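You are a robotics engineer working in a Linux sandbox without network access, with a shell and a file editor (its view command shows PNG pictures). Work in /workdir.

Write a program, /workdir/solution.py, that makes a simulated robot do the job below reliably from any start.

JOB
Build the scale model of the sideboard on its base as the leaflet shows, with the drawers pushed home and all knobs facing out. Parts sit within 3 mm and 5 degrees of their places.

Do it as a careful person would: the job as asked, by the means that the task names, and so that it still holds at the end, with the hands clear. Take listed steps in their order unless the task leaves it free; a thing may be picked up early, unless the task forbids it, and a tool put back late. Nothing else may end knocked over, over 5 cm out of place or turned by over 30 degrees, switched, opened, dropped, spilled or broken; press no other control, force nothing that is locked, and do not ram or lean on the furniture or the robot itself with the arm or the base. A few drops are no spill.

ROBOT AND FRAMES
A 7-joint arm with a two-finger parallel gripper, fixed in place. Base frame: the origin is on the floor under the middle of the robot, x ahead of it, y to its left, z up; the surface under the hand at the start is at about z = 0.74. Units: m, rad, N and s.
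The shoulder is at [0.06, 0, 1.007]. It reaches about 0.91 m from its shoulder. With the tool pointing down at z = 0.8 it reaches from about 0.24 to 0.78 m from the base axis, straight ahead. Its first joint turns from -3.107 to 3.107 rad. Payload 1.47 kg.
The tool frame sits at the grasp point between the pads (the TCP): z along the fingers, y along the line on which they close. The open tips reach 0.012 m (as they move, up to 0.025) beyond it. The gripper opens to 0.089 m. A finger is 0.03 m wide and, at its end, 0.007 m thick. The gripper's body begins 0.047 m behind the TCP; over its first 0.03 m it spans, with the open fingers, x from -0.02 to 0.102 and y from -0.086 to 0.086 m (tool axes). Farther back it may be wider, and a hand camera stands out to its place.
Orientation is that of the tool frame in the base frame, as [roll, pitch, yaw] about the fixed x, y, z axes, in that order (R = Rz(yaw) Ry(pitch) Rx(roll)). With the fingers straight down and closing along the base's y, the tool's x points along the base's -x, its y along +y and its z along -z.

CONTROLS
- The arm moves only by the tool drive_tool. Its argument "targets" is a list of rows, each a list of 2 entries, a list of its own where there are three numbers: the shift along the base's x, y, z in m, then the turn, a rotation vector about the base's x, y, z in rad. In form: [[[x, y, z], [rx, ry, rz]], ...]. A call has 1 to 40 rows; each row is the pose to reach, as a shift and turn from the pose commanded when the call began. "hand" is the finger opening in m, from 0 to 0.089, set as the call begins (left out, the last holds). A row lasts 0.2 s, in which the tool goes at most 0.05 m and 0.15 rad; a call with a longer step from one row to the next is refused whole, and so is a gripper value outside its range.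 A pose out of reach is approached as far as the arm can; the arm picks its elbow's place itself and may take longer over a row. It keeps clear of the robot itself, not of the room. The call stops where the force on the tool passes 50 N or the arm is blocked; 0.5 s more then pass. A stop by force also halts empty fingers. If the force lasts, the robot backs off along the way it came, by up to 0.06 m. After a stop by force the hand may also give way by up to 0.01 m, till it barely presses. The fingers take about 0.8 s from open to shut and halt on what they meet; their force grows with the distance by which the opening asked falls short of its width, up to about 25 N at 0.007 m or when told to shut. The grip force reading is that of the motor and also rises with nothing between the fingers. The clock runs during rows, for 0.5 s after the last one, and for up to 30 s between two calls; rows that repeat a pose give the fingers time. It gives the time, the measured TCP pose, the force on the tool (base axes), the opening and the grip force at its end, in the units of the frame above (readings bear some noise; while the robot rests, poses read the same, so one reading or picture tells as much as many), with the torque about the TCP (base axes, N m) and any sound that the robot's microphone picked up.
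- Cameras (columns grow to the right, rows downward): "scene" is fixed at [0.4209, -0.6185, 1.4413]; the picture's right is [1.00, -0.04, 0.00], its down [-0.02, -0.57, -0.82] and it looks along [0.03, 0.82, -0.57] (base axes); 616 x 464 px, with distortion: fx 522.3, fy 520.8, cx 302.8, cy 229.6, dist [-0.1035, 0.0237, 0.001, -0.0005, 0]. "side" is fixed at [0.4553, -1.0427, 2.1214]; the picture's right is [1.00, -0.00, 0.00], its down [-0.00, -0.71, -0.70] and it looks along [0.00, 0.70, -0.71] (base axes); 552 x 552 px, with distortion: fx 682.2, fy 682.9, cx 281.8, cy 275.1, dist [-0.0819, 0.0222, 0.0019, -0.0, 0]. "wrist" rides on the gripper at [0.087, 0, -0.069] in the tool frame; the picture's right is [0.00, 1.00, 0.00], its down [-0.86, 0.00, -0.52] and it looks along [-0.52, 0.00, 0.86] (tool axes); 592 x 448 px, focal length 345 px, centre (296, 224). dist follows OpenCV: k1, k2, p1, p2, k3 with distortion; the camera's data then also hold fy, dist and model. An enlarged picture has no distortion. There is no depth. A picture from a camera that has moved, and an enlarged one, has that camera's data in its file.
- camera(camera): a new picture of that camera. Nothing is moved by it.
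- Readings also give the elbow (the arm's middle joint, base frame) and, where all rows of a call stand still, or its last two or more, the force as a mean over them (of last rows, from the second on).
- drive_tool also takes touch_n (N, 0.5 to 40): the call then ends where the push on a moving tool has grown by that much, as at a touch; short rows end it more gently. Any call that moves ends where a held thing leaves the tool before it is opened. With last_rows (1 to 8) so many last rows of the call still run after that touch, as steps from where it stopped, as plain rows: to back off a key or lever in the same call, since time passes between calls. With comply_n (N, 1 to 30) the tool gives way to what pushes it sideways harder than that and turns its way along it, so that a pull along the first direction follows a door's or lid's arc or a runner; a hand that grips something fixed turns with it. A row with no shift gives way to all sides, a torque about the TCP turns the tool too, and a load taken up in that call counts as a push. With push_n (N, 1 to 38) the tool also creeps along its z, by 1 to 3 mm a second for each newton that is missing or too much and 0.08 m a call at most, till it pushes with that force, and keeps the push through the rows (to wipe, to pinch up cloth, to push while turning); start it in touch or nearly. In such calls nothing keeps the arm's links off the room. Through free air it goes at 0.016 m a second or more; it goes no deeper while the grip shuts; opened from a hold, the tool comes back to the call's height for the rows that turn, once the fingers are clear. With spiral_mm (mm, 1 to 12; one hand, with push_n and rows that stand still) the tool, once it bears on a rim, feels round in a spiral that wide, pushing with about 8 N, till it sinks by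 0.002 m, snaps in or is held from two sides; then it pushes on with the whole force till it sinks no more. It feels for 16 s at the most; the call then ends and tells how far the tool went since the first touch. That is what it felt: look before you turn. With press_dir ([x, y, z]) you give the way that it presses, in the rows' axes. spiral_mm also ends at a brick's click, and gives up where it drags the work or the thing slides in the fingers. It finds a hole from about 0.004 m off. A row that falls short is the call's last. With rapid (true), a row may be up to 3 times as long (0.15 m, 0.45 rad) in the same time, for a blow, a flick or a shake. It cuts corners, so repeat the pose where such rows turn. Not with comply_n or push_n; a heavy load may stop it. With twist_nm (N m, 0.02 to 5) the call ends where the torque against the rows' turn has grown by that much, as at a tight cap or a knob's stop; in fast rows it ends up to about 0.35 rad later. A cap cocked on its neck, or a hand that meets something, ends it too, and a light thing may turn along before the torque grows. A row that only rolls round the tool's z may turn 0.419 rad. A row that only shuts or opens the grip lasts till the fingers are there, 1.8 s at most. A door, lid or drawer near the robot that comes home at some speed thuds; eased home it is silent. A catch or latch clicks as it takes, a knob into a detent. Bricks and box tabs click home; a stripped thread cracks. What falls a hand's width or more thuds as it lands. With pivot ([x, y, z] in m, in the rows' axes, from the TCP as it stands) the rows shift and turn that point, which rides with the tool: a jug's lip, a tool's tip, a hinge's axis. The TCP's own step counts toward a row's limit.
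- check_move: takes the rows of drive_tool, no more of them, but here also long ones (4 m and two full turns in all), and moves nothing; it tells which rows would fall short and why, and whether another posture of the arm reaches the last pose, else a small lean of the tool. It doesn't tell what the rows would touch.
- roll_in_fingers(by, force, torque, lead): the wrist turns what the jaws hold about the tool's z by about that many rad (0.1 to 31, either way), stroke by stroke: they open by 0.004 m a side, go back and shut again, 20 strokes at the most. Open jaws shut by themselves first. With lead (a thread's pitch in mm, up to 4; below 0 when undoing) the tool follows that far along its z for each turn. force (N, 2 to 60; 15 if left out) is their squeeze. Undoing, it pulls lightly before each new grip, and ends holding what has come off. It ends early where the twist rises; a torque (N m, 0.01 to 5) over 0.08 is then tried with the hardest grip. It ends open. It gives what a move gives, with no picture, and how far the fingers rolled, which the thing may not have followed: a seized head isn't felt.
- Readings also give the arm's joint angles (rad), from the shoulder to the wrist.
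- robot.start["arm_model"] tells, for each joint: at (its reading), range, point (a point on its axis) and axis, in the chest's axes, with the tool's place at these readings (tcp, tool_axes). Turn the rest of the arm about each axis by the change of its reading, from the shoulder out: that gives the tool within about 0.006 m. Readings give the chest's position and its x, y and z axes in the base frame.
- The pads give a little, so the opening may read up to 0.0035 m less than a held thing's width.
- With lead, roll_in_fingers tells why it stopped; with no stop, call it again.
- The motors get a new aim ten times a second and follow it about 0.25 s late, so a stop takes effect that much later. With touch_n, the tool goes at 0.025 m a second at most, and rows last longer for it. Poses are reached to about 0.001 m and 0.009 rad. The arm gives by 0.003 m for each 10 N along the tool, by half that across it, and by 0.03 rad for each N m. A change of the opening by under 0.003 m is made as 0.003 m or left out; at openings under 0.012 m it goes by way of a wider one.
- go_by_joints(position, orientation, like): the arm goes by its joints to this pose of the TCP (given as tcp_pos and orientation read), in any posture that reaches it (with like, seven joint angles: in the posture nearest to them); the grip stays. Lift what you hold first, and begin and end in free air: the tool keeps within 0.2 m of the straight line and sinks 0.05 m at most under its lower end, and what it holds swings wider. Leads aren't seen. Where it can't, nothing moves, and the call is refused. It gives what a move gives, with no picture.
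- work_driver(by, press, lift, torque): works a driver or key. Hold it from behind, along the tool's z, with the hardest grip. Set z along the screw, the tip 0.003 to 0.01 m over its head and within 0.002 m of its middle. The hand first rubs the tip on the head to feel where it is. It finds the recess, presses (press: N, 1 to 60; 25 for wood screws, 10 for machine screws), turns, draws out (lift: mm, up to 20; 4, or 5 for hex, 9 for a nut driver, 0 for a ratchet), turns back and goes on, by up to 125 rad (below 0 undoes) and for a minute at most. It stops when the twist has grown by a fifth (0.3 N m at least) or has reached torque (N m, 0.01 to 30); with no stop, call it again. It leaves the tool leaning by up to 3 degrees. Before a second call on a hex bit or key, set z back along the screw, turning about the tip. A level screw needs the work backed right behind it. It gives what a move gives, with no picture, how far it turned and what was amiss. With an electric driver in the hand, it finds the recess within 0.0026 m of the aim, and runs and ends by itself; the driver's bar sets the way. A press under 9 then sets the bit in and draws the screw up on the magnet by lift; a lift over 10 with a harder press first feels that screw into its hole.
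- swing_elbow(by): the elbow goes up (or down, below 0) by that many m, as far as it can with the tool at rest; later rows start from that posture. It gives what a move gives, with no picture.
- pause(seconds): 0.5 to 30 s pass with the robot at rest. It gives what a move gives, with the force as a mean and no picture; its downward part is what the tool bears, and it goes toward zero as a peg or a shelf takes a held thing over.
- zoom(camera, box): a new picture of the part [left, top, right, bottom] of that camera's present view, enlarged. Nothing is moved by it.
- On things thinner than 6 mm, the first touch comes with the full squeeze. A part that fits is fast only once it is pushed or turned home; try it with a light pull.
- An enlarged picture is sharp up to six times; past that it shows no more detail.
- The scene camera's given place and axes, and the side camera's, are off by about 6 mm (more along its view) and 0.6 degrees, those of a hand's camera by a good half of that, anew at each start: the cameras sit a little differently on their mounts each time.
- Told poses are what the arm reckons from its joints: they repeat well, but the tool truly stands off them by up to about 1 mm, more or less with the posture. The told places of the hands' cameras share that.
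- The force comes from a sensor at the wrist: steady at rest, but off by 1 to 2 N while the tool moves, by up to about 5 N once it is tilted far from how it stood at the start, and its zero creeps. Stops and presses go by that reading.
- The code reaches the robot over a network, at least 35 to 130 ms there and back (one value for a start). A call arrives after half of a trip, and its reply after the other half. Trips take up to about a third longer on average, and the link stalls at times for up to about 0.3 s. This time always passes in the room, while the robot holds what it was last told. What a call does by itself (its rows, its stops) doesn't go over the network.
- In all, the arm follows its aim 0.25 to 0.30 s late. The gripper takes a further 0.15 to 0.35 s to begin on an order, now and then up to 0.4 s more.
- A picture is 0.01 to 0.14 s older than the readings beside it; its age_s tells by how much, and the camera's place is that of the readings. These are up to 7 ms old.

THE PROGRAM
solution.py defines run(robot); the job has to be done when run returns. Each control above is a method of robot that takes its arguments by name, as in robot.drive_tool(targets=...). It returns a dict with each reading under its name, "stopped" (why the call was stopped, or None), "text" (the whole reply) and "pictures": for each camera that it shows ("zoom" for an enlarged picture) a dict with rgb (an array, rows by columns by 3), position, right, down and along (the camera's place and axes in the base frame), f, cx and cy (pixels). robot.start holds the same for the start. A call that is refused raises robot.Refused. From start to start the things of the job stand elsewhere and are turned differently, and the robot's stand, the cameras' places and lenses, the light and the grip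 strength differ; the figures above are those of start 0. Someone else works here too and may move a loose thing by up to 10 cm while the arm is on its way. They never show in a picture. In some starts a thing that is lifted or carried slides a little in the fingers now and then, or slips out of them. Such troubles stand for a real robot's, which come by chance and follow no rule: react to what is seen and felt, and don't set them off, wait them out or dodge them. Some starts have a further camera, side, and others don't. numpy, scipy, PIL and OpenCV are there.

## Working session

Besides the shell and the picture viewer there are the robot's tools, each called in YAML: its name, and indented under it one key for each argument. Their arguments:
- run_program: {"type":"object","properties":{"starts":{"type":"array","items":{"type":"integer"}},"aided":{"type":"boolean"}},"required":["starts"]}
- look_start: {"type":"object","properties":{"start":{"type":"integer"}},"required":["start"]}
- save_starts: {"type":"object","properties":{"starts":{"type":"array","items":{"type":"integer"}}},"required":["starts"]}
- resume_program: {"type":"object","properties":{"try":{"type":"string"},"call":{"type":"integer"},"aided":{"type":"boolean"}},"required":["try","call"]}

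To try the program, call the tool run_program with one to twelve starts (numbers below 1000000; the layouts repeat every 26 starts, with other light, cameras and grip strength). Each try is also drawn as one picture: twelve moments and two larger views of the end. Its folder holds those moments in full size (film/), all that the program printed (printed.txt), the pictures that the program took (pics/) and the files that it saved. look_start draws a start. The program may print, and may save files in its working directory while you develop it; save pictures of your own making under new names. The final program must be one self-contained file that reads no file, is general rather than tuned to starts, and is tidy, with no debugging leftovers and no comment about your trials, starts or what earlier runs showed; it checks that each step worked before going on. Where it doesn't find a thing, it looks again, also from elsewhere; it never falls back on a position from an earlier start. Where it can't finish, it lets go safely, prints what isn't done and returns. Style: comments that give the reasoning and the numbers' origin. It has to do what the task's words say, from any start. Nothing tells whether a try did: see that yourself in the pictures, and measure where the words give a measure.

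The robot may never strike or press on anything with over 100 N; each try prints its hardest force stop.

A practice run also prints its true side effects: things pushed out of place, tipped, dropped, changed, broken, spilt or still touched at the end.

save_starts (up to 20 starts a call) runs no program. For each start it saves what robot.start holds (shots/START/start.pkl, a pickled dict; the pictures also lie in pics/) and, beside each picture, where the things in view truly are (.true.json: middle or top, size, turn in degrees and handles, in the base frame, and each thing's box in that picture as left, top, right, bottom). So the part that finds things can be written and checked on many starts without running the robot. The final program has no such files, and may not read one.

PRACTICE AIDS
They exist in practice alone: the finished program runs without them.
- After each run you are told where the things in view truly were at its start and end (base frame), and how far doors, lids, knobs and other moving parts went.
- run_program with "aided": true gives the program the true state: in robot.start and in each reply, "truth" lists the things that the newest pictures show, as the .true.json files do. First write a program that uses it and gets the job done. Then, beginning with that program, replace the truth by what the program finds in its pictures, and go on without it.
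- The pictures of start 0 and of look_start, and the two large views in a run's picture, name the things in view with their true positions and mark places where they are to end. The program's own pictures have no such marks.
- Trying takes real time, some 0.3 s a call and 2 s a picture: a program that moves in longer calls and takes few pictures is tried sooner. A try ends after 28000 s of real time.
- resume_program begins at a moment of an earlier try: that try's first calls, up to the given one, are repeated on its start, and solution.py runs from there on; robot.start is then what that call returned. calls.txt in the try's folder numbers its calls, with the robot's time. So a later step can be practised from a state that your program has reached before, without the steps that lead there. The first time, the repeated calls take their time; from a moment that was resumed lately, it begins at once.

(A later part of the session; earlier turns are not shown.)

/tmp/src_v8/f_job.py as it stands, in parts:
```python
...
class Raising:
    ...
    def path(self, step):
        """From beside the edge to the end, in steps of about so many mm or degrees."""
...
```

View /workdir/runs/052_start211/film.png

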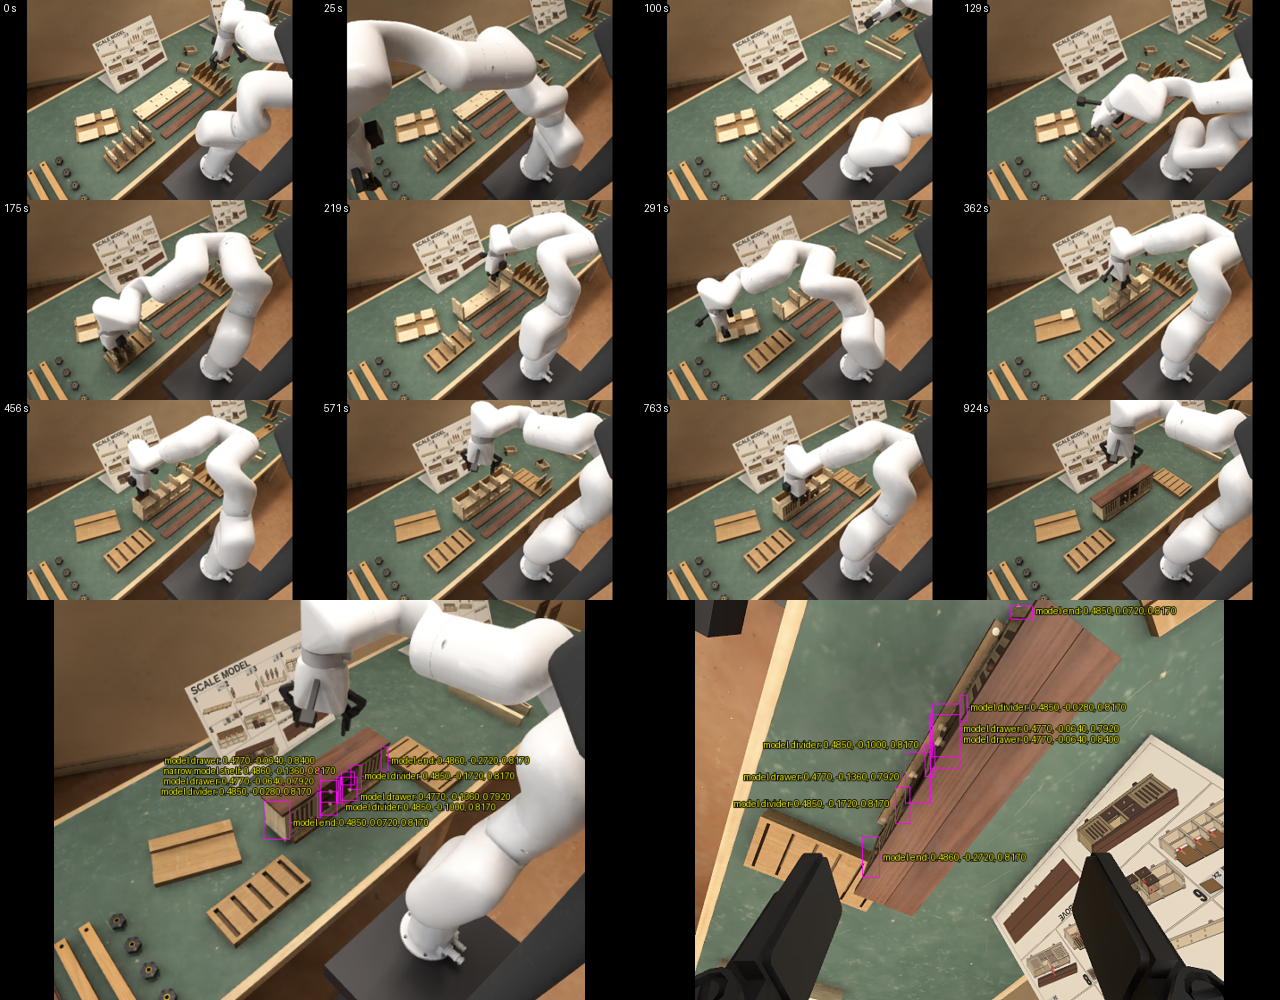

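run_program:
  starts: [13,14,15,16,17,18,19,20,21,22,23,24]

```text
start 13: the program ran to its end; ended at 979 s after 611 calls; force stops 0; side effects: none; picture: runs/053_start13/film.png
truly, at the start (base frame, m): model end middle [0.116, 0.454, 0.8], turned -52.0 degrees; model divider middle [0.088, 0.489, 0.8], turned -52.0 degrees; model divider middle [0.145, 0.417, 0.8], turned -52.0 degrees; model divider middle [0.202, 0.345, 0.8], turned -52.0 degrees; model end middle [0.174, 0.381, 0.8], turned 128.0 degrees; wide model shelf middle [0.213, 0.513, 0.761], turned -47.0 degrees; wide model backboard middle [0.727, 0.052, 0.793], turned -59.0 degrees; narrow model shelf middle [0.287, 0.433, 0.761], turned -47.0 degrees; narrow model backboard middle [0.661, 0.013, 0.793], turned -59.0 degrees; narrow model shelf middle [0.357, 0.498, 0.761], turned -47.0 degrees; narrow model backboard middle [0.694, 0.033, 0.793], turned -59.0 degrees; wide model shelf middle [0.283, 0.578, 0.761], turned -47.0 degrees; wide model backboard middle [0.759, 0.072, 0.793], turned -59.0 degrees; model drawer middle [0.702, -0.176, 0.76], turned -105.0 degrees; model drawer middle [0.854, -0.011, 0.76], turned -154.0 degrees; model drawer middle [0.781, 0.196, 0.76], turned -130.0 degrees
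truly, at the end (base frame, m): model end middle [0.363, 0.394, 0.817], turned -45.0 degrees; model divider middle [0.434, 0.323, 0.817], turned -45.0 degrees; model divider middle [0.485, 0.272, 0.817], turned -45.0 degrees; model divider middle [0.536, 0.222, 0.817], turned -45.0 degrees; model end middle [0.606, 0.151, 0.817], turned 135.0 degrees; wide model shelf middle [0.398, 0.36, 0.817], turned -45.0 degrees; wide model backboard middle [0.597, 0.21, 0.817], turned 135.0 degrees; narrow model shelf middle [0.46, 0.298, 0.817], turned -45.0 degrees; narrow model backboard middle [0.535, 0.272, 0.817], turned 135.0 degrees; narrow model shelf middle [0.51, 0.247, 0.817], turned -45.0 degrees; narrow model backboard middle [0.484, 0.323, 0.817], turned 135.0 degrees; wide model shelf middle [0.572, 0.186, 0.817], turned -45.0 degrees; wide model backboard middle [0.423, 0.384, 0.817], turned 135.0 degrees; model drawer middle [0.454, 0.292, 0.792], turned -45.0 degrees; model drawer middle [0.454, 0.292, 0.84], turned -45.0 degrees; model drawer middle [0.505, 0.241, 0.792], turned -45.0 degrees
The sideboard is built.

start 14: the program ran to its end; ended at 1668 s after 981 calls; force stops 0; side effects: none; picture: runs/053_start14/film.png
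truly, at the start (base frame, m): model end middle [0.094, 0.476, 0.8], turned -36.0 degrees; model divider middle [0.057, 0.503, 0.8], turned -36.0 degrees; model divider middle [0.131, 0.449, 0.8], turned -36.0 degrees; model divider middle [0.206, 0.395, 0.8], turned -36.0 degrees; model end middle [0.169, 0.421, 0.8], turned 144.0 degrees; wide model shelf middle [0.162, 0.613, 0.761], turned -48.0 degrees; wide model backboard middle [0.613, 0.09, 0.793], turned -37.0 degrees; narrow model shelf middle [0.235, 0.532, 0.761], turned -48.0 degrees; narrow model backboard middle [0.567, 0.029, 0.793], turned -37.0 degrees; narrow model shelf middle [0.306, 0.596, 0.761], turned -48.0 degrees; narrow model backboard middle [0.59, 0.059, 0.793], turned -37.0 degrees; wide model shelf middle [0.233, 0.677, 0.761], turned -48.0 degrees; wide model backboard middle [0.636, 0.12, 0.793], turned -37.0 degrees; model drawer middle [0.723, -0.145, 0.76], turned -176.0 degrees; model drawer middle [0.752, -0.016, 0.76], turned -37.0 degrees; model drawer middle [0.754, 0.142, 0.76], turned 120.0 degrees
truly, at the end (base frame, m): model end middle [0.328, 0.429, 0.817], turned -45.0 degrees; model divider middle [0.5, 0.256, 0.817], turned -45.0 degrees; model divider middle [0.398, 0.359, 0.817], turned -45.0 degrees; model divider middle [0.095, 0.476, 0.8], turned 144.0 degrees; model end middle [0.571, 0.186, 0.817], turned 135.0 degrees; wide model shelf middle [0.162, 0.613, 0.761], turned -48.0 degrees; wide model backboard middle [0.613, 0.09, 0.793], turned -37.0 degrees; narrow model shelf middle [0.235, 0.532, 0.761], turned -48.0 degrees; narrow model backboard middle [0.567, 0.029, 0.793], turned -37.0 degrees; narrow model shelf middle [0.306, 0.596, 0.761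], turned -48.0 degrees; narrow model backboard middle [0.59, 0.059, 0.793], turned -37.0 degrees; wide model shelf middle [0.233, 0.677, 0.761], turned -48.0 degrees; wide model backboard middle [0.636, 0.12, 0.793], turned -37.0 degrees; model drawer middle [0.723, -0.145, 0.76], turned -176.0 degrees; model drawer middle [0.752, -0.016, 0.76], turned -37.0 degrees; model drawer middle [0.754, 0.142, 0.76], turned 120.0 degrees
Trying again: the divider does not sit in the hand as it should.
Trying again: the divider does not sit in the hand as it should.
Trying again: the divider does not sit in the hand as it should.
Trying again: the divider does not sit in the hand as it should.
Trying again: the divider does not sit in the hand as it should.
Leaving this place for now: the divider does not sit in the hand as it should.
Trying again: the divider does not sit in the hand as it should.
Trying again: the divider does not sit in the hand as it should.
Trying again: the divider does not sit in the hand as it should.
Trying again: the divider does not sit in the hand as it should.
Trying again: the divider does not sit in the hand as it should.
Leaving this place for now: the divider does not sit in the hand as it should.
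Trying again: the divider does not sit in the hand as it should.
Trying again: the divider does not sit in the hand as it should.
Trying again: the divider does not sit in the hand as it should.
Trying again: the divider does not sit in the hand as it should.
Trying again: the divider does not sit in the hand as it should.
Leaving this place for now: the divider does not sit in the hand as it should.
Trying again: the divider does not sit in the hand as it should.
Trying again: the divider does not sit in the hand as it should.
Trying again: the divider does not sit in the hand as it should.
Trying again: the divider does not sit in the hand as it should.
Trying again: the divider does not sit in the hand as it should.
Leaving this place for now: the divider does not sit in the hand as it should.
Trying again: the divider does not sit in the hand as it should.
Trying again: the divider does not sit in the hand as it should.
Trying again: the divider does not sit in the hand as it should.
Trying again: the divider does not sit in the hand as it should.
Trying again: the divider does not sit in the hand as it should.
Leaving this place for now: the divider does not sit in the hand as it should.
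Trying again: the divider does not sit in the hand as it should.
Trying again: the divider is not in its place.
Leaving this place for now: the divider is lost.
Stopped: step 3 of the leaflet cannot be finished. Not in place: divider, divider, wide shelf, wide shelf, narrow shelf, narrow shelf, wide backboard, wide backboard, narrow backboard, narrow backboard, drawer, drawer, drawer, door, door, top plank, top plank.

start 15: the program ran to its end; ended at 975 s after 617 calls; force stops 0; side effects: none; picture: runs/053_start15/film.png
truly, at the start (base frame, m): model end middle [0.015, 0.549, 0.8], turned -59.0 degrees; model divider middle [-0.008, 0.588, 0.8], turned -59.0 degrees; model divider middle [0.039, 0.509, 0.8], turned -59.0 degrees; model divider middle [0.085, 0.43, 0.8], turned -59.0 degrees; model end middle [0.062, 0.469, 0.8], turned 121.0 degrees; wide model shelf middle [0.155, 0.652, 0.761], turned -38.0 degrees; wide model backboard middle [0.658, 0.118, 0.793], turned -53.0 degrees; narrow model shelf middle [0.24, 0.584, 0.761], turned -38.0 degrees; narrow model backboard middle [0.597, 0.072, 0.793], turned -53.0 degrees; narrow model shelf middle [0.3, 0.659, 0.761], turned -38.0 degrees; narrow model backboard middle [0.628, 0.095, 0.793], turned -53.0 degrees; wide model shelf middle [0.215, 0.727, 0.761], turned -38.0 degrees; wide model backboard middle [0.688, 0.141, 0.793], turned -53.0 degrees; model drawer middle [0.632, -0.09, 0.76], turned -123.0 degrees; model drawer middle [0.764, 0.204, 0.76], turned -43.0 degrees; model drawer middle [0.881, 0.124, 0.76], turned -142.0 degrees
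truly, at the end (base frame, m): model end middle [0.292, 0.465, 0.817], turned -45.0 degrees; model divider middle [0.363, 0.394, 0.817], turned -45.0 degrees; model divider middle [0.414, 0.343, 0.817], turned -45.0 degrees; model divider middle [0.465, 0.292, 0.817], turned -45.0 degrees; model end middle [0.536, 0.222, 0.817], turned 135.0 degrees; wide model shelf middle [0.327, 0.431, 0.817], turned -45.0 degrees; wide model backboard middle [0.526, 0.281, 0.817], turned 135.0 degrees; narrow model shelf middle [0.388, 0.369, 0.817], turned -45.0 degrees; narrow model backboard middle [0.464, 0.343, 0.817], turned 135.0 degrees; narrow model shelf middle [0.44, 0.318, 0.817], turned -45.0 degrees; narrow model backboard middle [0.414, 0.394, 0.817], turned 135.0 degrees; wide model shelf middle [0.501, 0.256, 0.817], turned -45.0 degrees; wide model backboard middle [0.352, 0.455, 0.817], turned 135.0 degrees; model drawer middle [0.383, 0.363, 0.792], turned -45.0 degrees; model drawer middle [0.433, 0.312, 0.792], turned -45.0 degrees; model drawer middle [0.383, 0.363, 0.84], turned -45.0 degrees
The sideboard is built.

start 16: the program ran to its end; ended at 1318 s after 679 calls; force stops 0; side effects: none; picture: runs/053_start16/film.png
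truly, at the start (base frame, m): model end middle [0.334, 0.222, 0.8], turned -92.0 degrees; model divider middle [0.335, 0.268, 0.8], turned -92.0 degrees; model divider middle [0.332, 0.176, 0.8], turned -92.0 degrees; model divider middle [0.329, 0.084, 0.8], turned -92.0 degrees; model end middle [0.331, 0.129, 0.8], turned 88.0 degrees; wide model shelf middle [0.441, 0.277, 0.761], turned -84.0 degrees; wide model backboard middle [0.448, -0.451, 0.793], turned -76.0 degrees; narrow model shelf middle [0.453, 0.169, 0.761], turned -84.0 degrees; narrow model backboard middle [0.374, -0.47, 0.793], turned -76.0 degrees; narrow model shelf middle [0.548, 0.179, 0.761], turned -84.0 degrees; narrow model backboard middle [0.411, -0.461, 0.793], turned -76.0 degrees; wide model shelf middle [0.537, 0.288, 0.761], turned -84.0 degrees; wide model backboard middle [0.485, -0.442, 0.793], turned -76.0 degrees; model drawer middle [0.452, -0.693, 0.76], turned -38.0 degrees; model drawer middle [0.668, -0.543, 0.76], turned 175.0 degrees; model drawer middle [0.646, -0.429, 0.76], turned -27.0 degrees
truly, at the end (base frame, m): model end middle [0.485, 0.022, 0.817], turned -90.0 degrees; model divider middle [0.486, -0.078, 0.817], turned -90.0 degrees; model divider middle [0.486, -0.15, 0.817], turned -90.0 degrees; model divider middle [0.486, -0.222, 0.817], turned -90.0 degrees; model end middle [0.486, -0.322, 0.817], turned 90.0 degrees; wide model shelf middle [0.486, -0.027, 0.817], turned -90.0 degrees; wide model backboard middle [0.521, -0.026, 0.817], turned -90.0 degrees; narrow model shelf middle [0.486, -0.114, 0.817], turned -90.0 degrees; narrow model backboard middle [0.521, -0.114, 0.817], turned -90.0 degrees; narrow model shelf middle [0.486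, -0.186, 0.817], turned -90.0 degrees; narrow model backboard middle [0.521, -0.186, 0.817], turned -90.0 degrees; wide model shelf middle [0.486, -0.272, 0.817], turned -90.0 degrees; wide model backboard middle [0.521, -0.273, 0.817], turned -90.0 degrees; model drawer middle [0.478, -0.186, 0.792], turned -90.0 degrees; model drawer middle [0.696, -0.534, 0.77], turned -124.0 degrees; model drawer middle [0.478, -0.114, 0.792], turned -90.0 degrees
Trying again: the part slipped out of the fingers.
Trying again: no drawer can be taken so that it goes in its place.
Trying again: no drawer can be taken so that it goes in its place.
Leaving this place for now: no drawer can be taken so that it goes in its place.
Trying again: no drawer can be taken so that it goes in its place.
Trying again: no drawer can be taken so that it goes in its place.
Leaving this place for now: no drawer can be taken so that it goes in its place.
Trying again: no drawer can be taken so that it goes in its place.
Trying again: no drawer can be taken so that it goes in its place.
Leaving this place for now: no drawer can be taken so that it goes in its place.
Stopped: step 6 of the leaflet cannot be finished. Not in place: drawer, door, door, top plank, top plank.

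start 17: the program ran to its end; ended at 881 s after 417 calls; force stops 0; side effects: none; picture: runs/053_start17/film.png
truly, at the start (base frame, m): model end middle [0.028, 0.549, 0.8], turned -56.0 degrees; model divider middle [0.003, 0.587, 0.8], turned -56.0 degrees; model divider middle [0.054, 0.511, 0.8], turned -56.0 degrees; model divider middle [0.106, 0.434, 0.8], turned -56.0 degrees; model end middle [0.08, 0.472, 0.8], turned 124.0 degrees; wide model shelf middle [0.201, 0.667, 0.761], turned -26.0 degrees; wide model backboard middle [0.619, 0.095, 0.793], turned -58.0 degrees; narrow model shelf middle [0.298, 0.618, 0.761], turned -26.0 degrees; narrow model backboard middle [0.555, 0.054, 0.793], turned -58.0 degrees; narrow model shelf middle [0.341, 0.704, 0.761], turned -26.0 degrees; narrow model backboard middle [0.587, 0.074, 0.793], turned -58.0 degrees; wide model shelf middle [0.243, 0.753, 0.761], turned -26.0 degrees; wide model backboard middle [0.651, 0.115, 0.793], turned -58.0 degrees; model drawer middle [0.694, -0.09, 0.76], turned -66.0 degrees; model drawer middle [0.747, 0.162, 0.76], turned 36.0 degrees; model drawer middle [0.839, 0.059, 0.76], turned 55.0 degrees
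truly, at the end (base frame, m): model end middle [0.292, 0.465, 0.817], turned -45.0 degrees; model divider middle [0.363, 0.394, 0.817], turned -45.0 degrees; model divider middle [0.414, 0.343, 0.817], turned -45.0 degrees; model divider middle [0.465, 0.292, 0.817], turned -45.0 degrees; model end middle [0.535, 0.221, 0.817], turned 135.0 degrees; wide model shelf middle [0.327, 0.43, 0.817], turned -45.0 degrees; wide model backboard middle [0.619, 0.095, 0.793], turned -58.0 degrees; narrow model shelf middle [0.388, 0.369, 0.817], turned -45.0 degrees; narrow model backboard middle [0.555, 0.054, 0.793], turned -58.0 degrees; narrow model shelf middle [0.44, 0.318, 0.817], turned -45.0 degrees; narrow model backboard middle [0.587, 0.074, 0.793], turned -58.0 degrees; wide model shelf middle [0.258, 0.785, 0.753], turned -26.0 degrees; wide model backboard middle [0.651, 0.115, 0.793], turned -58.0 degrees; model drawer middle [0.694, -0.09, 0.76], turned -66.0 degrees; model drawer middle [0.747, 0.162, 0.76], turned 36.0 degrees; model drawer middle [0.839, 0.059, 0.76], turned 55.0 degrees
Trying again: the fingers did not close on the wide shelf.
Trying again: no wide shelf can be taken so that it goes in its place.
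Trying again: no wide shelf can be taken so that it goes in its place.
Leaving this place for now: no wide shelf can be taken so that it goes in its place.
Trying again: no wide shelf can be taken so that it goes in its place.
Trying again: no wide shelf can be taken so that it goes in its place.
Leaving this place for now: no wide shelf can be taken so that it goes in its place.
Trying again: no wide shelf can be taken so that it goes in its place.
Trying again: no wide shelf can be taken so that it goes in its place.
Leaving this place for now: no wide shelf can be taken so that it goes in its place.
Stopped: step 4 of the leaflet cannot be finished. Not in place: wide shelf, wide backboard, wide backboard, narrow backboard, narrow backboard, drawer, drawer, drawer, door, door, top plank, top plank.

start 18: the program ran to its end; ended at 1018 s after 649 calls; force stops 0; side effects: none; picture: runs/053_start18/film.png
truly, at the start (base frame, m): model end middle [0.049, 0.543, 0.8], turned -51.0 degrees; model divider middle [0.021, 0.579, 0.8], turned -51.0 degrees; model divider middle [0.078, 0.507, 0.8], turned -51.0 degrees; model divider middle [0.136, 0.436, 0.8], turned -51.0 degrees; model end middle [0.108, 0.471, 0.8], turned 129.0 degrees; wide model shelf middle [0.151, 0.604, 0.761], turned -47.0 degrees; wide model backboard middle [0.579, 0.113, 0.793], turned -34.0 degrees; narrow model shelf middle [0.226, 0.525, 0.761], turned -47.0 degrees; narrow model backboard middle [0.536, 0.05, 0.793], turned -34.0 degrees; narrow model shelf middle [0.296, 0.591, 0.761], turned -47.0 degrees; narrow model backboard middle [0.558, 0.081, 0.793], turned -34.0 degrees; wide model shelf middle [0.221, 0.67, 0.761], turned -47.0 degrees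; wide model backboard middle [0.601, 0.144, 0.793], turned -34.0 degrees; model drawer middle [0.653, -0.116, 0.76], turned 177.0 degrees; model drawer middle [0.783, 0.153, 0.76], turned 15.0 degrees; model drawer middle [0.766, -0.034, 0.76], turned 71.0 degrees
truly, at the end (base frame, m): model end middle [0.292, 0.465, 0.817], turned -45.0 degrees; model divider middle [0.363, 0.394, 0.817], turned -45.0 degrees; model divider middle [0.414, 0.344, 0.817], turned -45.0 degrees; model divider middle [0.465, 0.293, 0.817], turned -45.0 degrees; model end middle [0.536, 0.222, 0.817], turned 135.0 degrees; wide model shelf middle [0.327, 0.431, 0.817], turned -45.0 degrees; wide model backboard middle [0.352, 0.455, 0.817], turned -45.0 degrees; narrow model shelf middle [0.389, 0.369, 0.817], turned -45.0 degrees; narrow model backboard middle [0.413, 0.394, 0.817], turned -45.0 degrees; narrow model shelf middle [0.44, 0.318, 0.817], turned -45.0 degrees; narrow model backboard middle [0.464, 0.343, 0.817], turned -45.0 degrees; wide model shelf middle [0.501, 0.257, 0.817], turned -45.0 degrees; wide model backboard middle [0.526, 0.281, 0.817], turned -45.0 degrees; model drawer middle [0.382, 0.363, 0.792], turned -45.0 degrees; model drawer middle [0.433, 0.312, 0.792], turned -45.0 degrees; model drawer middle [0.383, 0.363, 0.84], turned -45.0 degrees
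Trying again: the drawer is not where it was.
The sideboard is built.

start 19: the program ran to its end; ended at 954 s after 642 calls; force stops 0; side effects: none; picture: runs/053_start19/film.png
truly, at the start (base frame, m): model end middle [0.015, 0.631, 0.8], turned -51.0 degrees; model divider middle [-0.014, 0.666, 0.8], turned -51.0 degrees; model divider middle [0.044, 0.595, 0.8], turned -51.0 degrees; model divider middle [0.102, 0.524, 0.8], turned -51.0 degrees; model end middle [0.074, 0.559, 0.8], turned 129.0 degrees; wide model shelf middle [0.155, 0.762, 0.761], turned -72.0 degrees; wide model backboard middle [0.613, 0.217, 0.793], turned -44.0 degrees; narrow model shelf middle [0.189, 0.658, 0.761], turned -72.0 degrees; narrow model backboard middle [0.56, 0.162, 0.793], turned -44.0 degrees; narrow model shelf middle [0.28, 0.687, 0.761], turned -72.0 degrees; narrow model backboard middle [0.586, 0.189, 0.793], turned -44.0 degrees; wide model shelf middle [0.247, 0.791, 0.761], turned -72.0 degrees; wide model backboard middle [0.639, 0.244, 0.793], turned -44.0 degrees; model drawer middle [0.615, -0.031, 0.76], turned 59.0 degrees; model drawer middle [0.675, 0.366, 0.76], turned -27.0 degrees; model drawer middle [0.671, 0.078, 0.76], turned -157.0 degrees
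truly, at the end (base frame, m): model end middle [0.292, 0.536, 0.817], turned -45.0 degrees; model divider middle [0.363, 0.465, 0.817], turned -45.0 degrees; model divider middle [0.414, 0.414, 0.817], turned -45.0 degrees; model divider middle [0.465, 0.363, 0.817], turned -45.0 degrees; model end middle [0.536, 0.292, 0.817], turned 135.0 degrees; wide model shelf middle [0.327, 0.501, 0.817], turned -45.0 degrees; wide model backboard middle [0.352, 0.526, 0.817], turned -45.0 degrees; narrow model shelf middle [0.389, 0.44, 0.817], turned -45.0 degrees; narrow model backboard middle [0.414, 0.464, 0.817], turned -45.0 degrees; narrow model shelf middle [0.44, 0.389, 0.817], turned -45.0 degrees; narrow model backboard middle [0.464, 0.413, 0.817], turned -45.0 degrees; wide model shelf middle [0.501, 0.327, 0.817], turned -45.0 degrees; wide model backboard middle [0.526, 0.351, 0.817], turned -45.0 degrees; model drawer middle [0.383, 0.434, 0.792], turned -45.0 degrees; model drawer middle [0.383, 0.434, 0.84], turned -45.0 degrees; model drawer middle [0.434, 0.382, 0.792], turned -45.0 degrees
Trying again: the wide shelf has slid too far in the fingers.
The sideboard is built.

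start 20: the program ran to its end; ended at 1076 s after 686 calls; force stops 0; side effects: none; picture: runs/053_start20/film.png
truly, at the start (base frame, m): model end middle [0.116, 0.532, 0.8], turned -55.0 degrees; model divider middle [0.09, 0.57, 0.8], turned -55.0 degrees; model divider middle [0.142, 0.494, 0.8], turned -55.0 degrees; model divider middle [0.195, 0.418, 0.8], turned -55.0 degrees; model end middle [0.169, 0.456, 0.8], turned 125.0 degrees; wide model shelf middle [0.233, 0.701, 0.761], turned -74.0 degrees; wide model backboard middle [0.667, 0.126, 0.793], turned -47.0 degrees; narrow model shelf middle [0.264, 0.596, 0.761], turned -74.0 degrees; narrow model backboard middle [0.611, 0.074, 0.793], turned -47.0 degrees; narrow model shelf middle [0.356, 0.623, 0.761], turned -74.0 degrees; narrow model backboard middle [0.639, 0.1, 0.793], turned -47.0 degrees; wide model shelf middle [0.325, 0.728, 0.761], turned -74.0 degrees; wide model backboard middle [0.695, 0.152, 0.793], turned -47.0 degrees; model drawer middle [0.76, -0.022, 0.76], turned 65.0 degrees; model drawer middle [0.824, 0.241, 0.76], turned 84.0 degrees; model drawer middle [0.879, 0.111, 0.76], turned -64.0 degrees
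truly, at the end (base frame, m): model end middle [0.363, 0.465, 0.817], turned -45.0 degrees; model divider middle [0.434, 0.394, 0.817], turned -45.0 degrees; model divider middle [0.485, 0.343, 0.817], turned -45.0 degrees; model divider middle [0.536, 0.292, 0.817], turned -45.0 degrees; model end middle [0.606, 0.222, 0.817], turned 135.0 degrees; wide model shelf middle [0.398, 0.431, 0.817], turned -45.0 degrees; wide model backboard middle [0.597, 0.281, 0.817], turned 135.0 degrees; narrow model shelf middle [0.459, 0.369, 0.817], turned -45.0 degrees; narrow model backboard middle [0.535, 0.342, 0.817], turned 135.0 degrees; narrow model shelf middle [0.511, 0.318, 0.817], turned -45.0 degrees; narrow model backboard middle [0.484, 0.393, 0.817], turned 135.0 degrees; wide model shelf middle [0.572, 0.257, 0.817], turned -45.0 degrees; wide model backboard middle [0.423, 0.455, 0.817], turned 135.0 degrees; model drawer middle [0.454, 0.363, 0.792], turned -45.0 degrees; model drawer middle [0.504, 0.312, 0.792], turned -45.0 degrees; model drawer middle [0.454, 0.363, 0.84], turned -45.0 degrees
The sideboard is built.

start 21: the program ran to its end; ended at 1012 s after 638 calls; force stops 0; side effects: none; picture: runs/053_start21/film.png
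truly, at the start (base frame, m): model end middle [0.153, 0.49, 0.8], turned -43.0 degrees; model divider middle [0.12, 0.521, 0.8], turned -43.0 degrees; model divider middle [0.187, 0.458, 0.8], turned -43.0 degrees; model divider middle [0.254, 0.395, 0.8], turned -43.0 degrees; model end middle [0.221, 0.426, 0.8], turned 137.0 degrees; wide model shelf middle [0.313, 0.58, 0.761], turned -20.0 degrees; wide model backboard middle [0.712, 0.036, 0.793], turned -50.0 degrees; narrow model shelf middle [0.416, 0.543, 0.761], turned -20.0 degrees; narrow model backboard middle [0.654, -0.013, 0.793], turned -50.0 degrees; narrow model shelf middle [0.448, 0.633, 0.761], turned -20.0 degrees; narrow model backboard middle [0.683, 0.012, 0.793], turned -50.0 degrees; wide model shelf middle [0.345, 0.67, 0.761], turned -20.0 degrees; wide model backboard middle [0.741, 0.061, 0.793], turned -50.0 degrees; model drawer middle [0.89, -0.083, 0.76], turned -172.0 degrees; model drawer middle [0.889, 0.111, 0.76], turned -177.0 degrees; model drawer middle [0.758, -0.167, 0.76], turned 81.0 degrees
truly, at the end (base frame, m): model end middle [0.434, 0.394, 0.817], turned -45.0 degrees; model divider middle [0.606, 0.222, 0.817], turned -45.0 degrees; model divider middle [0.555, 0.272, 0.817], turned -45.0 degrees; model divider middle [0.505, 0.323, 0.817], turned -45.0 degrees; model end middle [0.677, 0.151, 0.817], turned 135.0 degrees; wide model shelf middle [0.469, 0.36, 0.817], turned -45.0 degrees; wide model backboard middle [0.668, 0.21, 0.817], turned 135.0 degrees; narrow model shelf middle [0.53, 0.298, 0.817], turned -45.0 degrees; narrow model backboard middle [0.606, 0.272, 0.817], turned 135.0 degrees; narrow model shelf middle [0.581, 0.247, 0.817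], turned -45.0 degrees; narrow model backboard middle [0.555, 0.323, 0.817], turned 135.0 degrees; wide model shelf middle [0.643, 0.185, 0.817], turned -45.0 degrees; wide model backboard middle [0.493, 0.384, 0.817], turned 135.0 degrees; model drawer middle [0.575, 0.241, 0.792], turned -45.0 degrees; model drawer middle [0.524, 0.292, 0.84], turned -45.0 degrees; model drawer middle [0.524, 0.292, 0.792], turned -45.0 degrees
The sideboard is built.

start 22: the program ran to its end; ended at 1397 s after 812 calls; force stops 0; side effects: none; picture: runs/053_start22/film.png
truly, at the start (base frame, m): model end middle [0.045, 0.591, 0.8], turned -35.0 degrees; model divider middle [0.008, 0.616, 0.8], turned -35.0 degrees; model divider middle [0.084, 0.564, 0.8], turned -35.0 degrees; model divider middle [0.159, 0.512, 0.8], turned -35.0 degrees; model end middle [0.122, 0.538, 0.8], turned 145.0 degrees; wide model shelf middle [0.18, 0.693, 0.761], turned -45.0 degrees; wide model backboard middle [0.615, 0.145, 0.793], turned -28.0 degrees; narrow model shelf middle [0.256, 0.615, 0.761], turned -45.0 degrees; narrow model backboard middle [0.579, 0.078, 0.793], turned -28.0 degrees; narrow model shelf middle [0.325, 0.683, 0.761], turned -45.0 degrees; narrow model backboard middle [0.597, 0.111, 0.793], turned -28.0 degrees; wide model shelf middle [0.248, 0.76, 0.761], turned -45.0 degrees; wide model backboard middle [0.633, 0.178, 0.793], turned -28.0 degrees; model drawer middle [0.685, -0.138, 0.76], turned 52.0 degrees; model drawer middle [0.718, -0.021, 0.76], turned -48.0 degrees; model drawer middle [0.851, 0.127, 0.76], turned -126.0 degrees
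truly, at the end (base frame, m): model end middle [0.327, 0.5, 0.817], turned -45.0 degrees; model divider middle [0.5, 0.328, 0.817], turned -45.0 degrees; model divider middle [0.449, 0.379, 0.817], turned 135.0 degrees; model divider middle [0.398, 0.43, 0.817], turned -45.0 degrees; model end middle [0.571, 0.257, 0.817], turned 135.0 degrees; wide model shelf middle [0.362, 0.466, 0.817], turned -45.0 degrees; wide model backboard middle [0.387, 0.491, 0.817], turned -45.0 degrees; narrow model shelf middle [0.424, 0.405, 0.817], turned -45.0 degrees; narrow model backboard middle [0.449, 0.429, 0.817], turned -45.0 degrees; narrow model shelf middle [0.475, 0.353, 0.817], turned -45.0 degrees; narrow model backboard middle [0.499, 0.378, 0.817], turned -45.0 degrees; wide model shelf middle [0.536, 0.292, 0.817], turned -45.0 degrees; wide model backboard middle [0.561, 0.317, 0.817], turned -45.0 degrees; model drawer middle [0.469, 0.347, 0.792], turned -45.0 degrees; model drawer middle [0.418, 0.398, 0.792], turned -45.0 degrees; model drawer middle [0.418, 0.398, 0.84], turned -45.0 degrees
Trying again: the part slipped out of the fingers.
Trying again: the divider is not where it was.
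Trying again: the divider is not where it was.
The sideboard is built.

start 23: the program ran to its end; ended at 1122 s after 706 calls; force stops 0; side effects: none; picture: runs/053_start23/film.png
truly, at the start (base frame, m): model end middle [0.066, 0.609, 0.8], turned -39.0 degrees; model divider middle [0.031, 0.638, 0.8], turned -39.0 degrees; model divider middle [0.102, 0.58, 0.8], turned -39.0 degrees; model divider middle [0.174, 0.523, 0.8], turned -39.0 degrees; model end middle [0.139, 0.551, 0.8], turned 141.0 degrees; wide model shelf middle [0.182, 0.726, 0.761], turned -51.0 degrees; wide model backboard middle [0.649, 0.261, 0.793], turned -45.0 degrees; narrow model shelf middle [0.251, 0.641, 0.761], turned -51.0 degrees; narrow model backboard middle [0.596, 0.207, 0.793], turned -45.0 degrees; narrow model shelf middle [0.325, 0.701, 0.761], turned -51.0 degrees; narrow model backboard middle [0.622, 0.234, 0.793], turned -45.0 degrees; wide model shelf middle [0.257, 0.786, 0.761], turned -51.0 degrees; wide model backboard middle [0.676, 0.288, 0.793], turned -45.0 degrees; model drawer middle [0.694, 0.079, 0.76], turned -49.0 degrees; model drawer middle [0.744, 0.172, 0.76], turned 47.0 degrees; model drawer middle [0.777, 0.317, 0.76], turned 72.0 degrees
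truly, at the end (base frame, m): model end middle [0.328, 0.571, 0.817], turned -45.0 degrees; model divider middle [0.5, 0.399, 0.817], turned -45.0 degrees; model divider middle [0.449, 0.45, 0.817], turned -45.0 degrees; model divider middle [0.398, 0.5, 0.817], turned -45.0 degrees; model end middle [0.571, 0.328, 0.817], turned 135.0 degrees; wide model shelf middle [0.363, 0.536, 0.817], turned 135.0 degrees; wide model backboard middle [0.387, 0.561, 0.817], turned -45.0 degrees; narrow model shelf middle [0.424, 0.475, 0.817], turned -45.0 degrees; narrow model backboard middle [0.449, 0.5, 0.817], turned 135.0 degrees; narrow model shelf middle [0.475, 0.424, 0.817], turned -45.0 degrees; narrow model backboard middle [0.5, 0.449, 0.817], turned -45.0 degrees; wide model shelf middle [0.536, 0.362, 0.817], turned -45.0 degrees; wide model backboard middle [0.561, 0.387, 0.817], turned -45.0 degrees; model drawer middle [0.418, 0.469, 0.792], turned -45.0 degrees; model drawer middle [0.469, 0.418, 0.792], turned -45.0 degrees; model drawer middle [0.418, 0.469, 0.84], turned -45.0 degrees
Trying again: the part slipped out of the fingers.
Trying again: the part slipped out of the fingers.
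The sideboard is built.

start 24: the program ran to its end; ended at 1033 s after 659 calls; force stops 0; side effects: none; picture: runs/053_start24/film.png
truly, at the start (base frame, m): model end middle [0.408, 0.542, 0.8], turned -95.0 degrees; model divider middle [0.412, 0.587, 0.8], turned -95.0 degrees; model divider middle [0.404, 0.496, 0.8], turned -95.0 degrees; model divider middle [0.395, 0.404, 0.8], turned -95.0 degrees; model end middle [0.4, 0.449, 0.8], turned 85.0 degrees; wide model shelf middle [0.568, 0.566, 0.761], turned -90.0 degrees; wide model backboard middle [0.654, -0.141, 0.793], turned -88.0 degrees; narrow model shelf middle [0.567, 0.457, 0.761], turned -90.0 degrees; narrow model backboard middle [0.578, -0.144, 0.793], turned -88.0 degrees; narrow model shelf middle [0.663, 0.456, 0.761], turned -90.0 degrees; narrow model backboard middle [0.616, -0.142, 0.793], turned -88.0 degrees; wide model shelf middle [0.664, 0.565, 0.761], turned -90.0 degrees; wide model backboard middle [0.692, -0.139, 0.793], turned -88.0 degrees; model drawer middle [0.358, -0.255, 0.76], turned -64.0 degrees; model drawer middle [0.48, -0.294, 0.76], turned 99.0 degrees; model drawer middle [0.628, -0.321, 0.76], turned 57.0 degrees
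truly, at the end (base frame, m): model end middle [0.535, 0.322, 0.817], turned -90.0 degrees; model divider middle [0.535, 0.222, 0.817], turned -90.0 degrees; model divider middle [0.535, 0.15, 0.817], turned -90.0 degrees; model divider middle [0.536, 0.078, 0.817], turned -90.0 degrees; model end middle [0.536, -0.022, 0.817], turned 90.0 degrees; wide model shelf middle [0.535, 0.273, 0.817], turned 90.0 degrees; wide model backboard middle [0.57, 0.273, 0.817], turned -90.0 degrees; narrow model shelf middle [0.536, 0.186, 0.817], turned -90.0 degrees; narrow model backboard middle [0.571, 0.186, 0.817], turned -90.0 degrees; narrow model shelf middle [0.536, 0.114, 0.817], turned -90.0 degrees; narrow model backboard middle [0.571, 0.114, 0.817], turned -90.0 degrees; wide model shelf middle [0.536, 0.027, 0.817], turned 90.0 degrees; wide model backboard middle [0.571, 0.027, 0.817], turned -90.0 degrees; model drawer middle [0.527, 0.186, 0.84], turned -90.0 degrees; model drawer middle [0.527, 0.115, 0.792], turned -90.0 degrees; model drawer middle [0.527, 0.186, 0.792], turned -90.0 degrees
Trying again: the fingers did not close on the drawer.
The sideboard is built.
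```

```bash
cd /workdir; ls runs/053_start14 runs/053_start14/pics | head -30; ls runs/053_start14/pics | wc -l; head -c 1500 runs/053_start14/calls.txt; cat dev/hook.py; cat dev/abort.py
```

```text
runs/053_start14:
calls.txt
film
film.png
pics
printed.txt
solution.py

runs/053_start14/pics:
000_scene.json
000_scene.png
000_side.json
000_side.png
000_wrist.json
000_wrist.png
005_wrist.json
005_wrist.png
010_wrist.json
010_wrist.png
012_wrist.json
012_wrist.png
015_wrist.json
015_wrist.png
017_wrist.json
017_wrist.png
022_wrist.json
022_wrist.png
025_wrist.json
025_wrist.png
028_wrist.json
920
1 1.4 s drive_tool
2 5.0 s go_by_joints
3 11.0 s drive_tool
4 11.1 s camera
5 12.0 s drive_tool
6 13.7 s go_by_joints
7 16.3 s drive_tool
8 16.3 s camera
9 18.9 s drive_tool
10 19.0 s camera
11 21.6 s drive_tool
12 21.8 s camera
13 24.4 s drive_tool
14 24.5 s camera
15 25.3 s drive_tool
16 27.1 s go_by_joints
17 30.3 s drive_tool
18 30.4 s camera
19 33.0 s drive_tool
20 33.0 s camera
21 47.7 s drive_tool
22 47.7 s camera
23 53.4 s drive_tool
24 53.5 s camera
25 57.6 s drive_tool
26 57.7 s camera
27 61.8 s drive_tool
28 61.9 s camera
29 94.0 s drive_tool
30 94.0 s zoom
31 95.9 s drive_tool
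32 97.9 s go_by_joints
33 102.7 s drive_tool
34 102.8 s zoom
35 104.4 s drive_tool
36 104.5 s zoom
37 106.1 s zoom
38 106.2 s zoom
39 112.5 s drive_tool
40 112.5 s zoom
41 114.2 s drive_tool
42 114.3 s zoom
43 115.9 s drive_tool
44 116.0 s zoom
45 116.6 s zoom
46 116.7 s zoom
47 119.5 s drive_tool
48 119.6 s zoom
49 121.5 s drive_tool
50 123.7 s go_by_joints
51 127.3 s drive_tool
52 127.4 s zoom
53 129.2 s drive_tool
54 129.2 s zoom
55 131.7 s zoom
56 131.7 s zoom
57 142.6 s drive_tool
58 142.6 s zoom
59 143.7 s drive_tool
60 147.3 s drive_tool
61 148.7 s drive_tool
62 149.9 s drive_tool
63 155.2 s drive_tool
64 155.2 s zoom
65 155.3 s zoom
66 155.3 s zoom
67 157.4 s drive_tool
68 157.5 s zoom
69 157.6 s zoom
70 157.6 s zoom
71 159.1 s drive_tool
72 162.0 s drive_tool
73 163.2 s drive_tool
74 164.6 s drive_tool
75 166.1 s drive_tool
76 166.2 s zoom
77 166.2 s zoom
78 166.3 s zoom
79 171.2 s # ---- dev hook
import pickle as _pickle, sys as _sys, traceback as _tb, time as _time
_LOG=open('log.txt','w'); _N=[0]; _REC=[]; _DEPTH=[0]; _T=[0.0]
_print=print
def print(*a):
    _print(*a,file=_LOG); _LOG.flush()
    if str(a[0]).startswith(('Stopped','The sideboard')): _print(str(a[0])[:90])
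def _ps(F):
    return '(%.1f %.1f %.1f | %.1f %.1f %.1f)'%(*F[:3,3],*np.degrees(turn_of(F)))
def _name(shape):
    for k,v in globals().items():
        if v is shape or getattr(v,'shape',None) is shape or getattr(v,'full',None) is shape: return k
    return 'guide'
def _wrap(fn):
    def inner(views,shape,start,*a,**k):
        _DEPTH[0]+=1
        try: fit=fn(views,shape,start,*a,**k)
        finally: _DEPTH[0]-=1
        caller=_sys._getframe(1).f_code.co_name
        if _DEPTH[0]==0 and caller not in ('detect','fit_from','<genexpr>'):
            print('    #%d %s %s %s pics %s score %.2f shown %d d=%s'%(len(_REC),caller,fn.__name__,_name(shape),[v.number for v in views][-3:],fit.score,fit.shown,_ps(inverse(start)@fit.frame)))
            _REC.append(dict(caller=caller,fn=fn.__name__,views=[v.number for v in views],shape=_name(shape),start=start,args=[_plain(x) for x in a],kw={n:_plain(x) for n,x in k.items()},frame=fit.frame,tolds=[v.told for v in views],guide=_plain(shape) if _name(shape)=='guide' and len(shape.points)<4000 else None))
        return fit
    return inner
def _plain(x):
    if isinstance(x,Solids): return ('Solids',x.axes,x.centres,x.halves)
    if isinstance(x,Shape): return ('Shape',_plain(x.solids),*[getattr(x,n).astype(np.float32) for n in ('points','tangents','normals','chamfers','weights')])
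    return x
refine=_wrap(refine); locate=_wrap(locate)
_VIEWS=[]; _vinit=View.__init__
_LENSES=[]
def _init(self,picture,lens,robot=Solids()):
    _vinit(self,picture,lens,robot); self.number=len(_VIEWS)
    if lens not in _LENSES: _LENSES.append(lens)
    _VIEWS.append(dict(png=cv2.imencode('.jpg',picture['rgb'],[1,97,cv2.IMWRITE_JPEG_SAMPLING_FACTOR,cv2.IMWRITE_JPEG_SAMPLING_FACTOR_444])[1],told=self.told,f=self.focal,c=self.centre,robot=_plain(robot),lens=_LENSES.index(lens),call=_R[0].n))
View.__init__=_init
_CALLS=[]
class _Robot:
    def __init__(s,r): s.r=r; s.start=r.start; s.Refused=r.Refused; s.n=0
    def __getattr__(s,name):
        f=getattr(s.r,name)
        def call(**k):
            rep=f(**k); s.n+=1; _T[0]=rep.get('time_s',_T[0])
            _CALLS.append((s.n,name,k,{a:b for a,b in rep.items() if a not in ('pictures','truth')}))
            if rep.get('stopped'): print('      call %d t=%.0f %s stopped: %s F=%s w=%.1f'%(s.n,_T[0],name,rep['stopped'][:150],rep.get('contact_force'),1000*rep.get('gripper_width',0)))
            extra=[l for l in rep.get('text','').split('\n') if any(w in l.lower() for w in ('sound','heard','short','thud','click'))]
            if extra and not rep.get('stopped'): print('      call %d t=%.0f text: %s'%(s.n,_T[0],' | '.join(extra)[:200]))
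            return rep
        return call
def _trace(cls,name,show):
    f=getattr(cls,name)
    def inner(self,*a,**k):
        print('%s call %d t=%.0f cpu=%.0f: %s'%(name,_R[0].n,_T[0],_time.process_time(),show(self,*a)))
        return f(self,*a,**k)
    setattr(cls,name,inner)
_R=[None]
_trace(Builder,'pick',lambda s,p,g,pl:'%s at %s tilt %.0f cost %.2f w %.0f d %.0f tool %s'%(p.kind.name,_ps(p.frame),np.degrees(np.arccos(np.clip(p.frame[2,2],-1,1))),g.cost,g.width,g.depth,np.round(s.arm.joints.polar(p.frame@g.tool))))
_trace(Builder,'put',lambda s,p,g:'%s w=%.1f q=%s'%(_ps(inverse(s.bench.base.frame)@g),s.arm.opening,s.arm.angles.round(1)))
_trace(Builder,'fill',lambda s,p:'===== %s lens %s'%(p.kind.name,_ps(s.arm.camera.lens.offset)))
_trace(Builder,'drag',lambda s,p,t,e:'%s by %s turn %.0f tool %s'%(p.kind.name,(e-p.frame)[:3,3].round(),angle_between(e,p.frame),np.round(s.arm.joints.polar(t))))
_trace(Builder,'raise_board',lambda s,p,r:'tilt %.0f z %.0f swing %.0f open %.0f lean %.0f tool %s'%(np.degrees(np.arccos(min(1,abs(p.frame[2,1])))),p.frame[2,3],angle_between(r.frame,p.frame),r.opening,np.degrees(np.arccos(-r.start[2,2])),np.round(s.arm.joints.polar(r.start))))
_trace(Builder,'push_home',lambda s,p,pl:'%s'%(p.kind.name))
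_trace(Builder,'set_down',lambda s,*p:'')
_trace(Arm,'unfold',lambda s:'q=%s'%s.angles.round(1))
_trace(Bench,'find_again',lambda s,p,spot:'%s at %s spot %s'%(p.kind.name,_ps(p.frame),np.round(spot)))
_STATES=[]
def _state(b):
    return dict(base=b.base.frame,fixtures=[(_name(t.shape),t.frame) for t in b.fixtures+b.holders],green=b.green,top=b.top,
        parts=[(_name(p.shape),p.frame,p.seated) for p in b.parts])
_fill=Builder.fill
def _fill2(self,place):
    _STATES.append(_state(self.bench))
    _fill(self,place)
Builder.fill=_fill2
_DROPS=[]; _search_near=Bench.search_near
def _search_near2(self,views,part,middle,*a):
    _DROPS.append(dict(part=self.parts.index(part),last=pose(middle),h=0,k=0,views=[v.number for v in views],state=_state(self),truth=None))
    _pickle.dump(_DROPS,open('drops.pkl','wb'))
    ok=_search_near(self,views,part,middle,*a)
    _DROPS[-1]['found']=part.frame if ok else None; _pickle.dump(_DROPS,open('drops.pkl','wb'))
    print('  search_near pics',[v.number for v in views],ok,_ps(part.frame),'cpu=%.0f'%_time.process_time())
    return ok
Bench.search_near=_search_near2
_recover=Builder.recover
def _recover2(self,part,place):
    if 0: _print(('trouble t=%.0f %s'%(_T[0],_sys.exc_info()[1]))[:120])
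    _R[0].camera(camera='scene')
    _recover(self,part,place)
Builder.recover=_recover2
_run=run
def run(robot):
    _R[0]=_Robot(robot)
    try: _run(_R[0])
    except Exception:
        t=_tb.format_exc(); print(t); _print(t[-400:])
    finally:
        _pickle.dump(dict(views=_VIEWS,rec=_REC,states=_STATES,lenses=[l.offset for l in _LENSES],calls=_CALLS,start={k:v for k,v in robot.start.items() if k!="pictures"}),open('rec.pkl','wb'))
        _print('end t=%.0f cpu=%.0f'%(_T[0],_time.process_time()))
# ---- dev: gives up early
_fill9=Builder.fill; _GIVEN=[0]
def _fill10(self,place):
    try: _fill9(self,place)
    except Trouble:
        _GIVEN[0]+=1
        if _GIVEN[0]>1: raise _R[0].Refused('dev abort')
        raise
Builder.fill=_fill10
```

View /workdir/runs/053_start14/film.png

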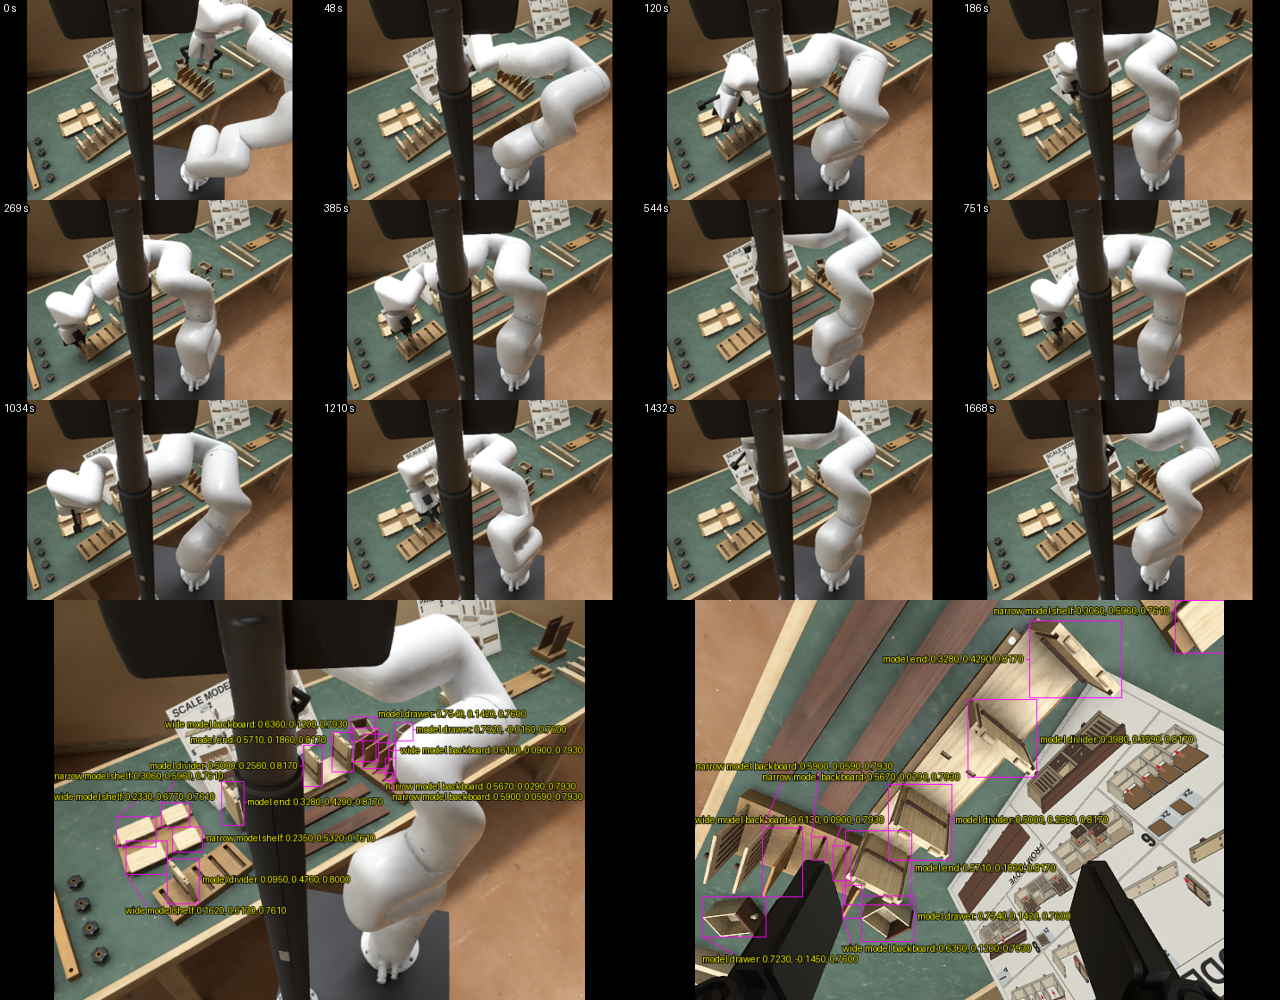

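```bash
cd /workdir; cat > /tmp/m.py <<'EOF'
import sys,glob,cv2,numpy as np,os
run,a,b=sys.argv[1],int(sys.argv[2]),int(sys.argv[3])
fs=[f for f in sorted(glob.glob(f'runs/{run}/pics/*.png')) if a<=int(os.path.basename(f).split('_')[0])<=b]
w=int(sys.argv[4]) if len(sys.argv)>4 else 400; n=1600//w
ims=[]
for f in fs[:n*4]:
    im=cv2.resize(cv2.imread(f),(w,w*3//4),interpolation=cv2.INTER_AREA); cv2.putText(im,os.path.basename(f)[:-4],(4,16),0,0.55,(0,255,255),2); ims.append(im)
while len(ims)%n: ims.append(ims[0]*0)
cv2.imwrite('v/a.png',np.vstack([np.hstack(ims[k:k+n]) for k in range(0,len(ims),n)]))
EOF
cp /tmp/m.py dev/m.py; dev/py dev/m.py 053_start14 0 0 800; cp v/a.png v/b.png; awk '$2>255 && $2<330' runs/053_start14/calls.txt | tr '\n' ';' | sed 's/drive_tool/d/g; s/ s / /g'
```

```text
141 255.1 zoom;142 255.1 zoom;143 255.2 zoom;144 257.4 d;145 257.4 zoom;146 257.5 zoom;147 257.6 zoom;148 259.9 d;149 260.0 zoom;150 260.2 zoom;151 260.3 zoom;152 262.6 d;153 262.7 zoom;154 262.8 zoom;155 262.8 zoom;156 264.6 d;157 268.0 d;158 269.4 d;159 270.6 d;160 273.1 d;161 273.1 zoom;162 274.3 d;163 277.9 d;164 279.3 d;165 280.5 d;166 284.4 d;167 284.4 zoom;168 284.5 zoom;169 284.6 zoom;170 291.3 d;171 291.4 zoom;172 291.4 zoom;173 291.5 zoom;174 293.8 d;175 293.8 zoom;176 293.9 zoom;177 293.9 zoom;178 295.6 d;179 299.0 d;180 300.2 d;181 301.4 d;182 303.2 d;183 303.3 zoom;184 304.4 d;185 308.0 d;186 309.2 d;187 310.4 d;188 315.5 d;189 315.6 zoom;190 315.6 zoom;191 315.7 zoom;192 322.3 d;193 322.3 zoom;194 322.5 zoom;195 322.5 zoom;196 324.9 d;197 325.0 zoom;198 325.1 zoom;199 325.1 zoom;200 326.9 d;
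```

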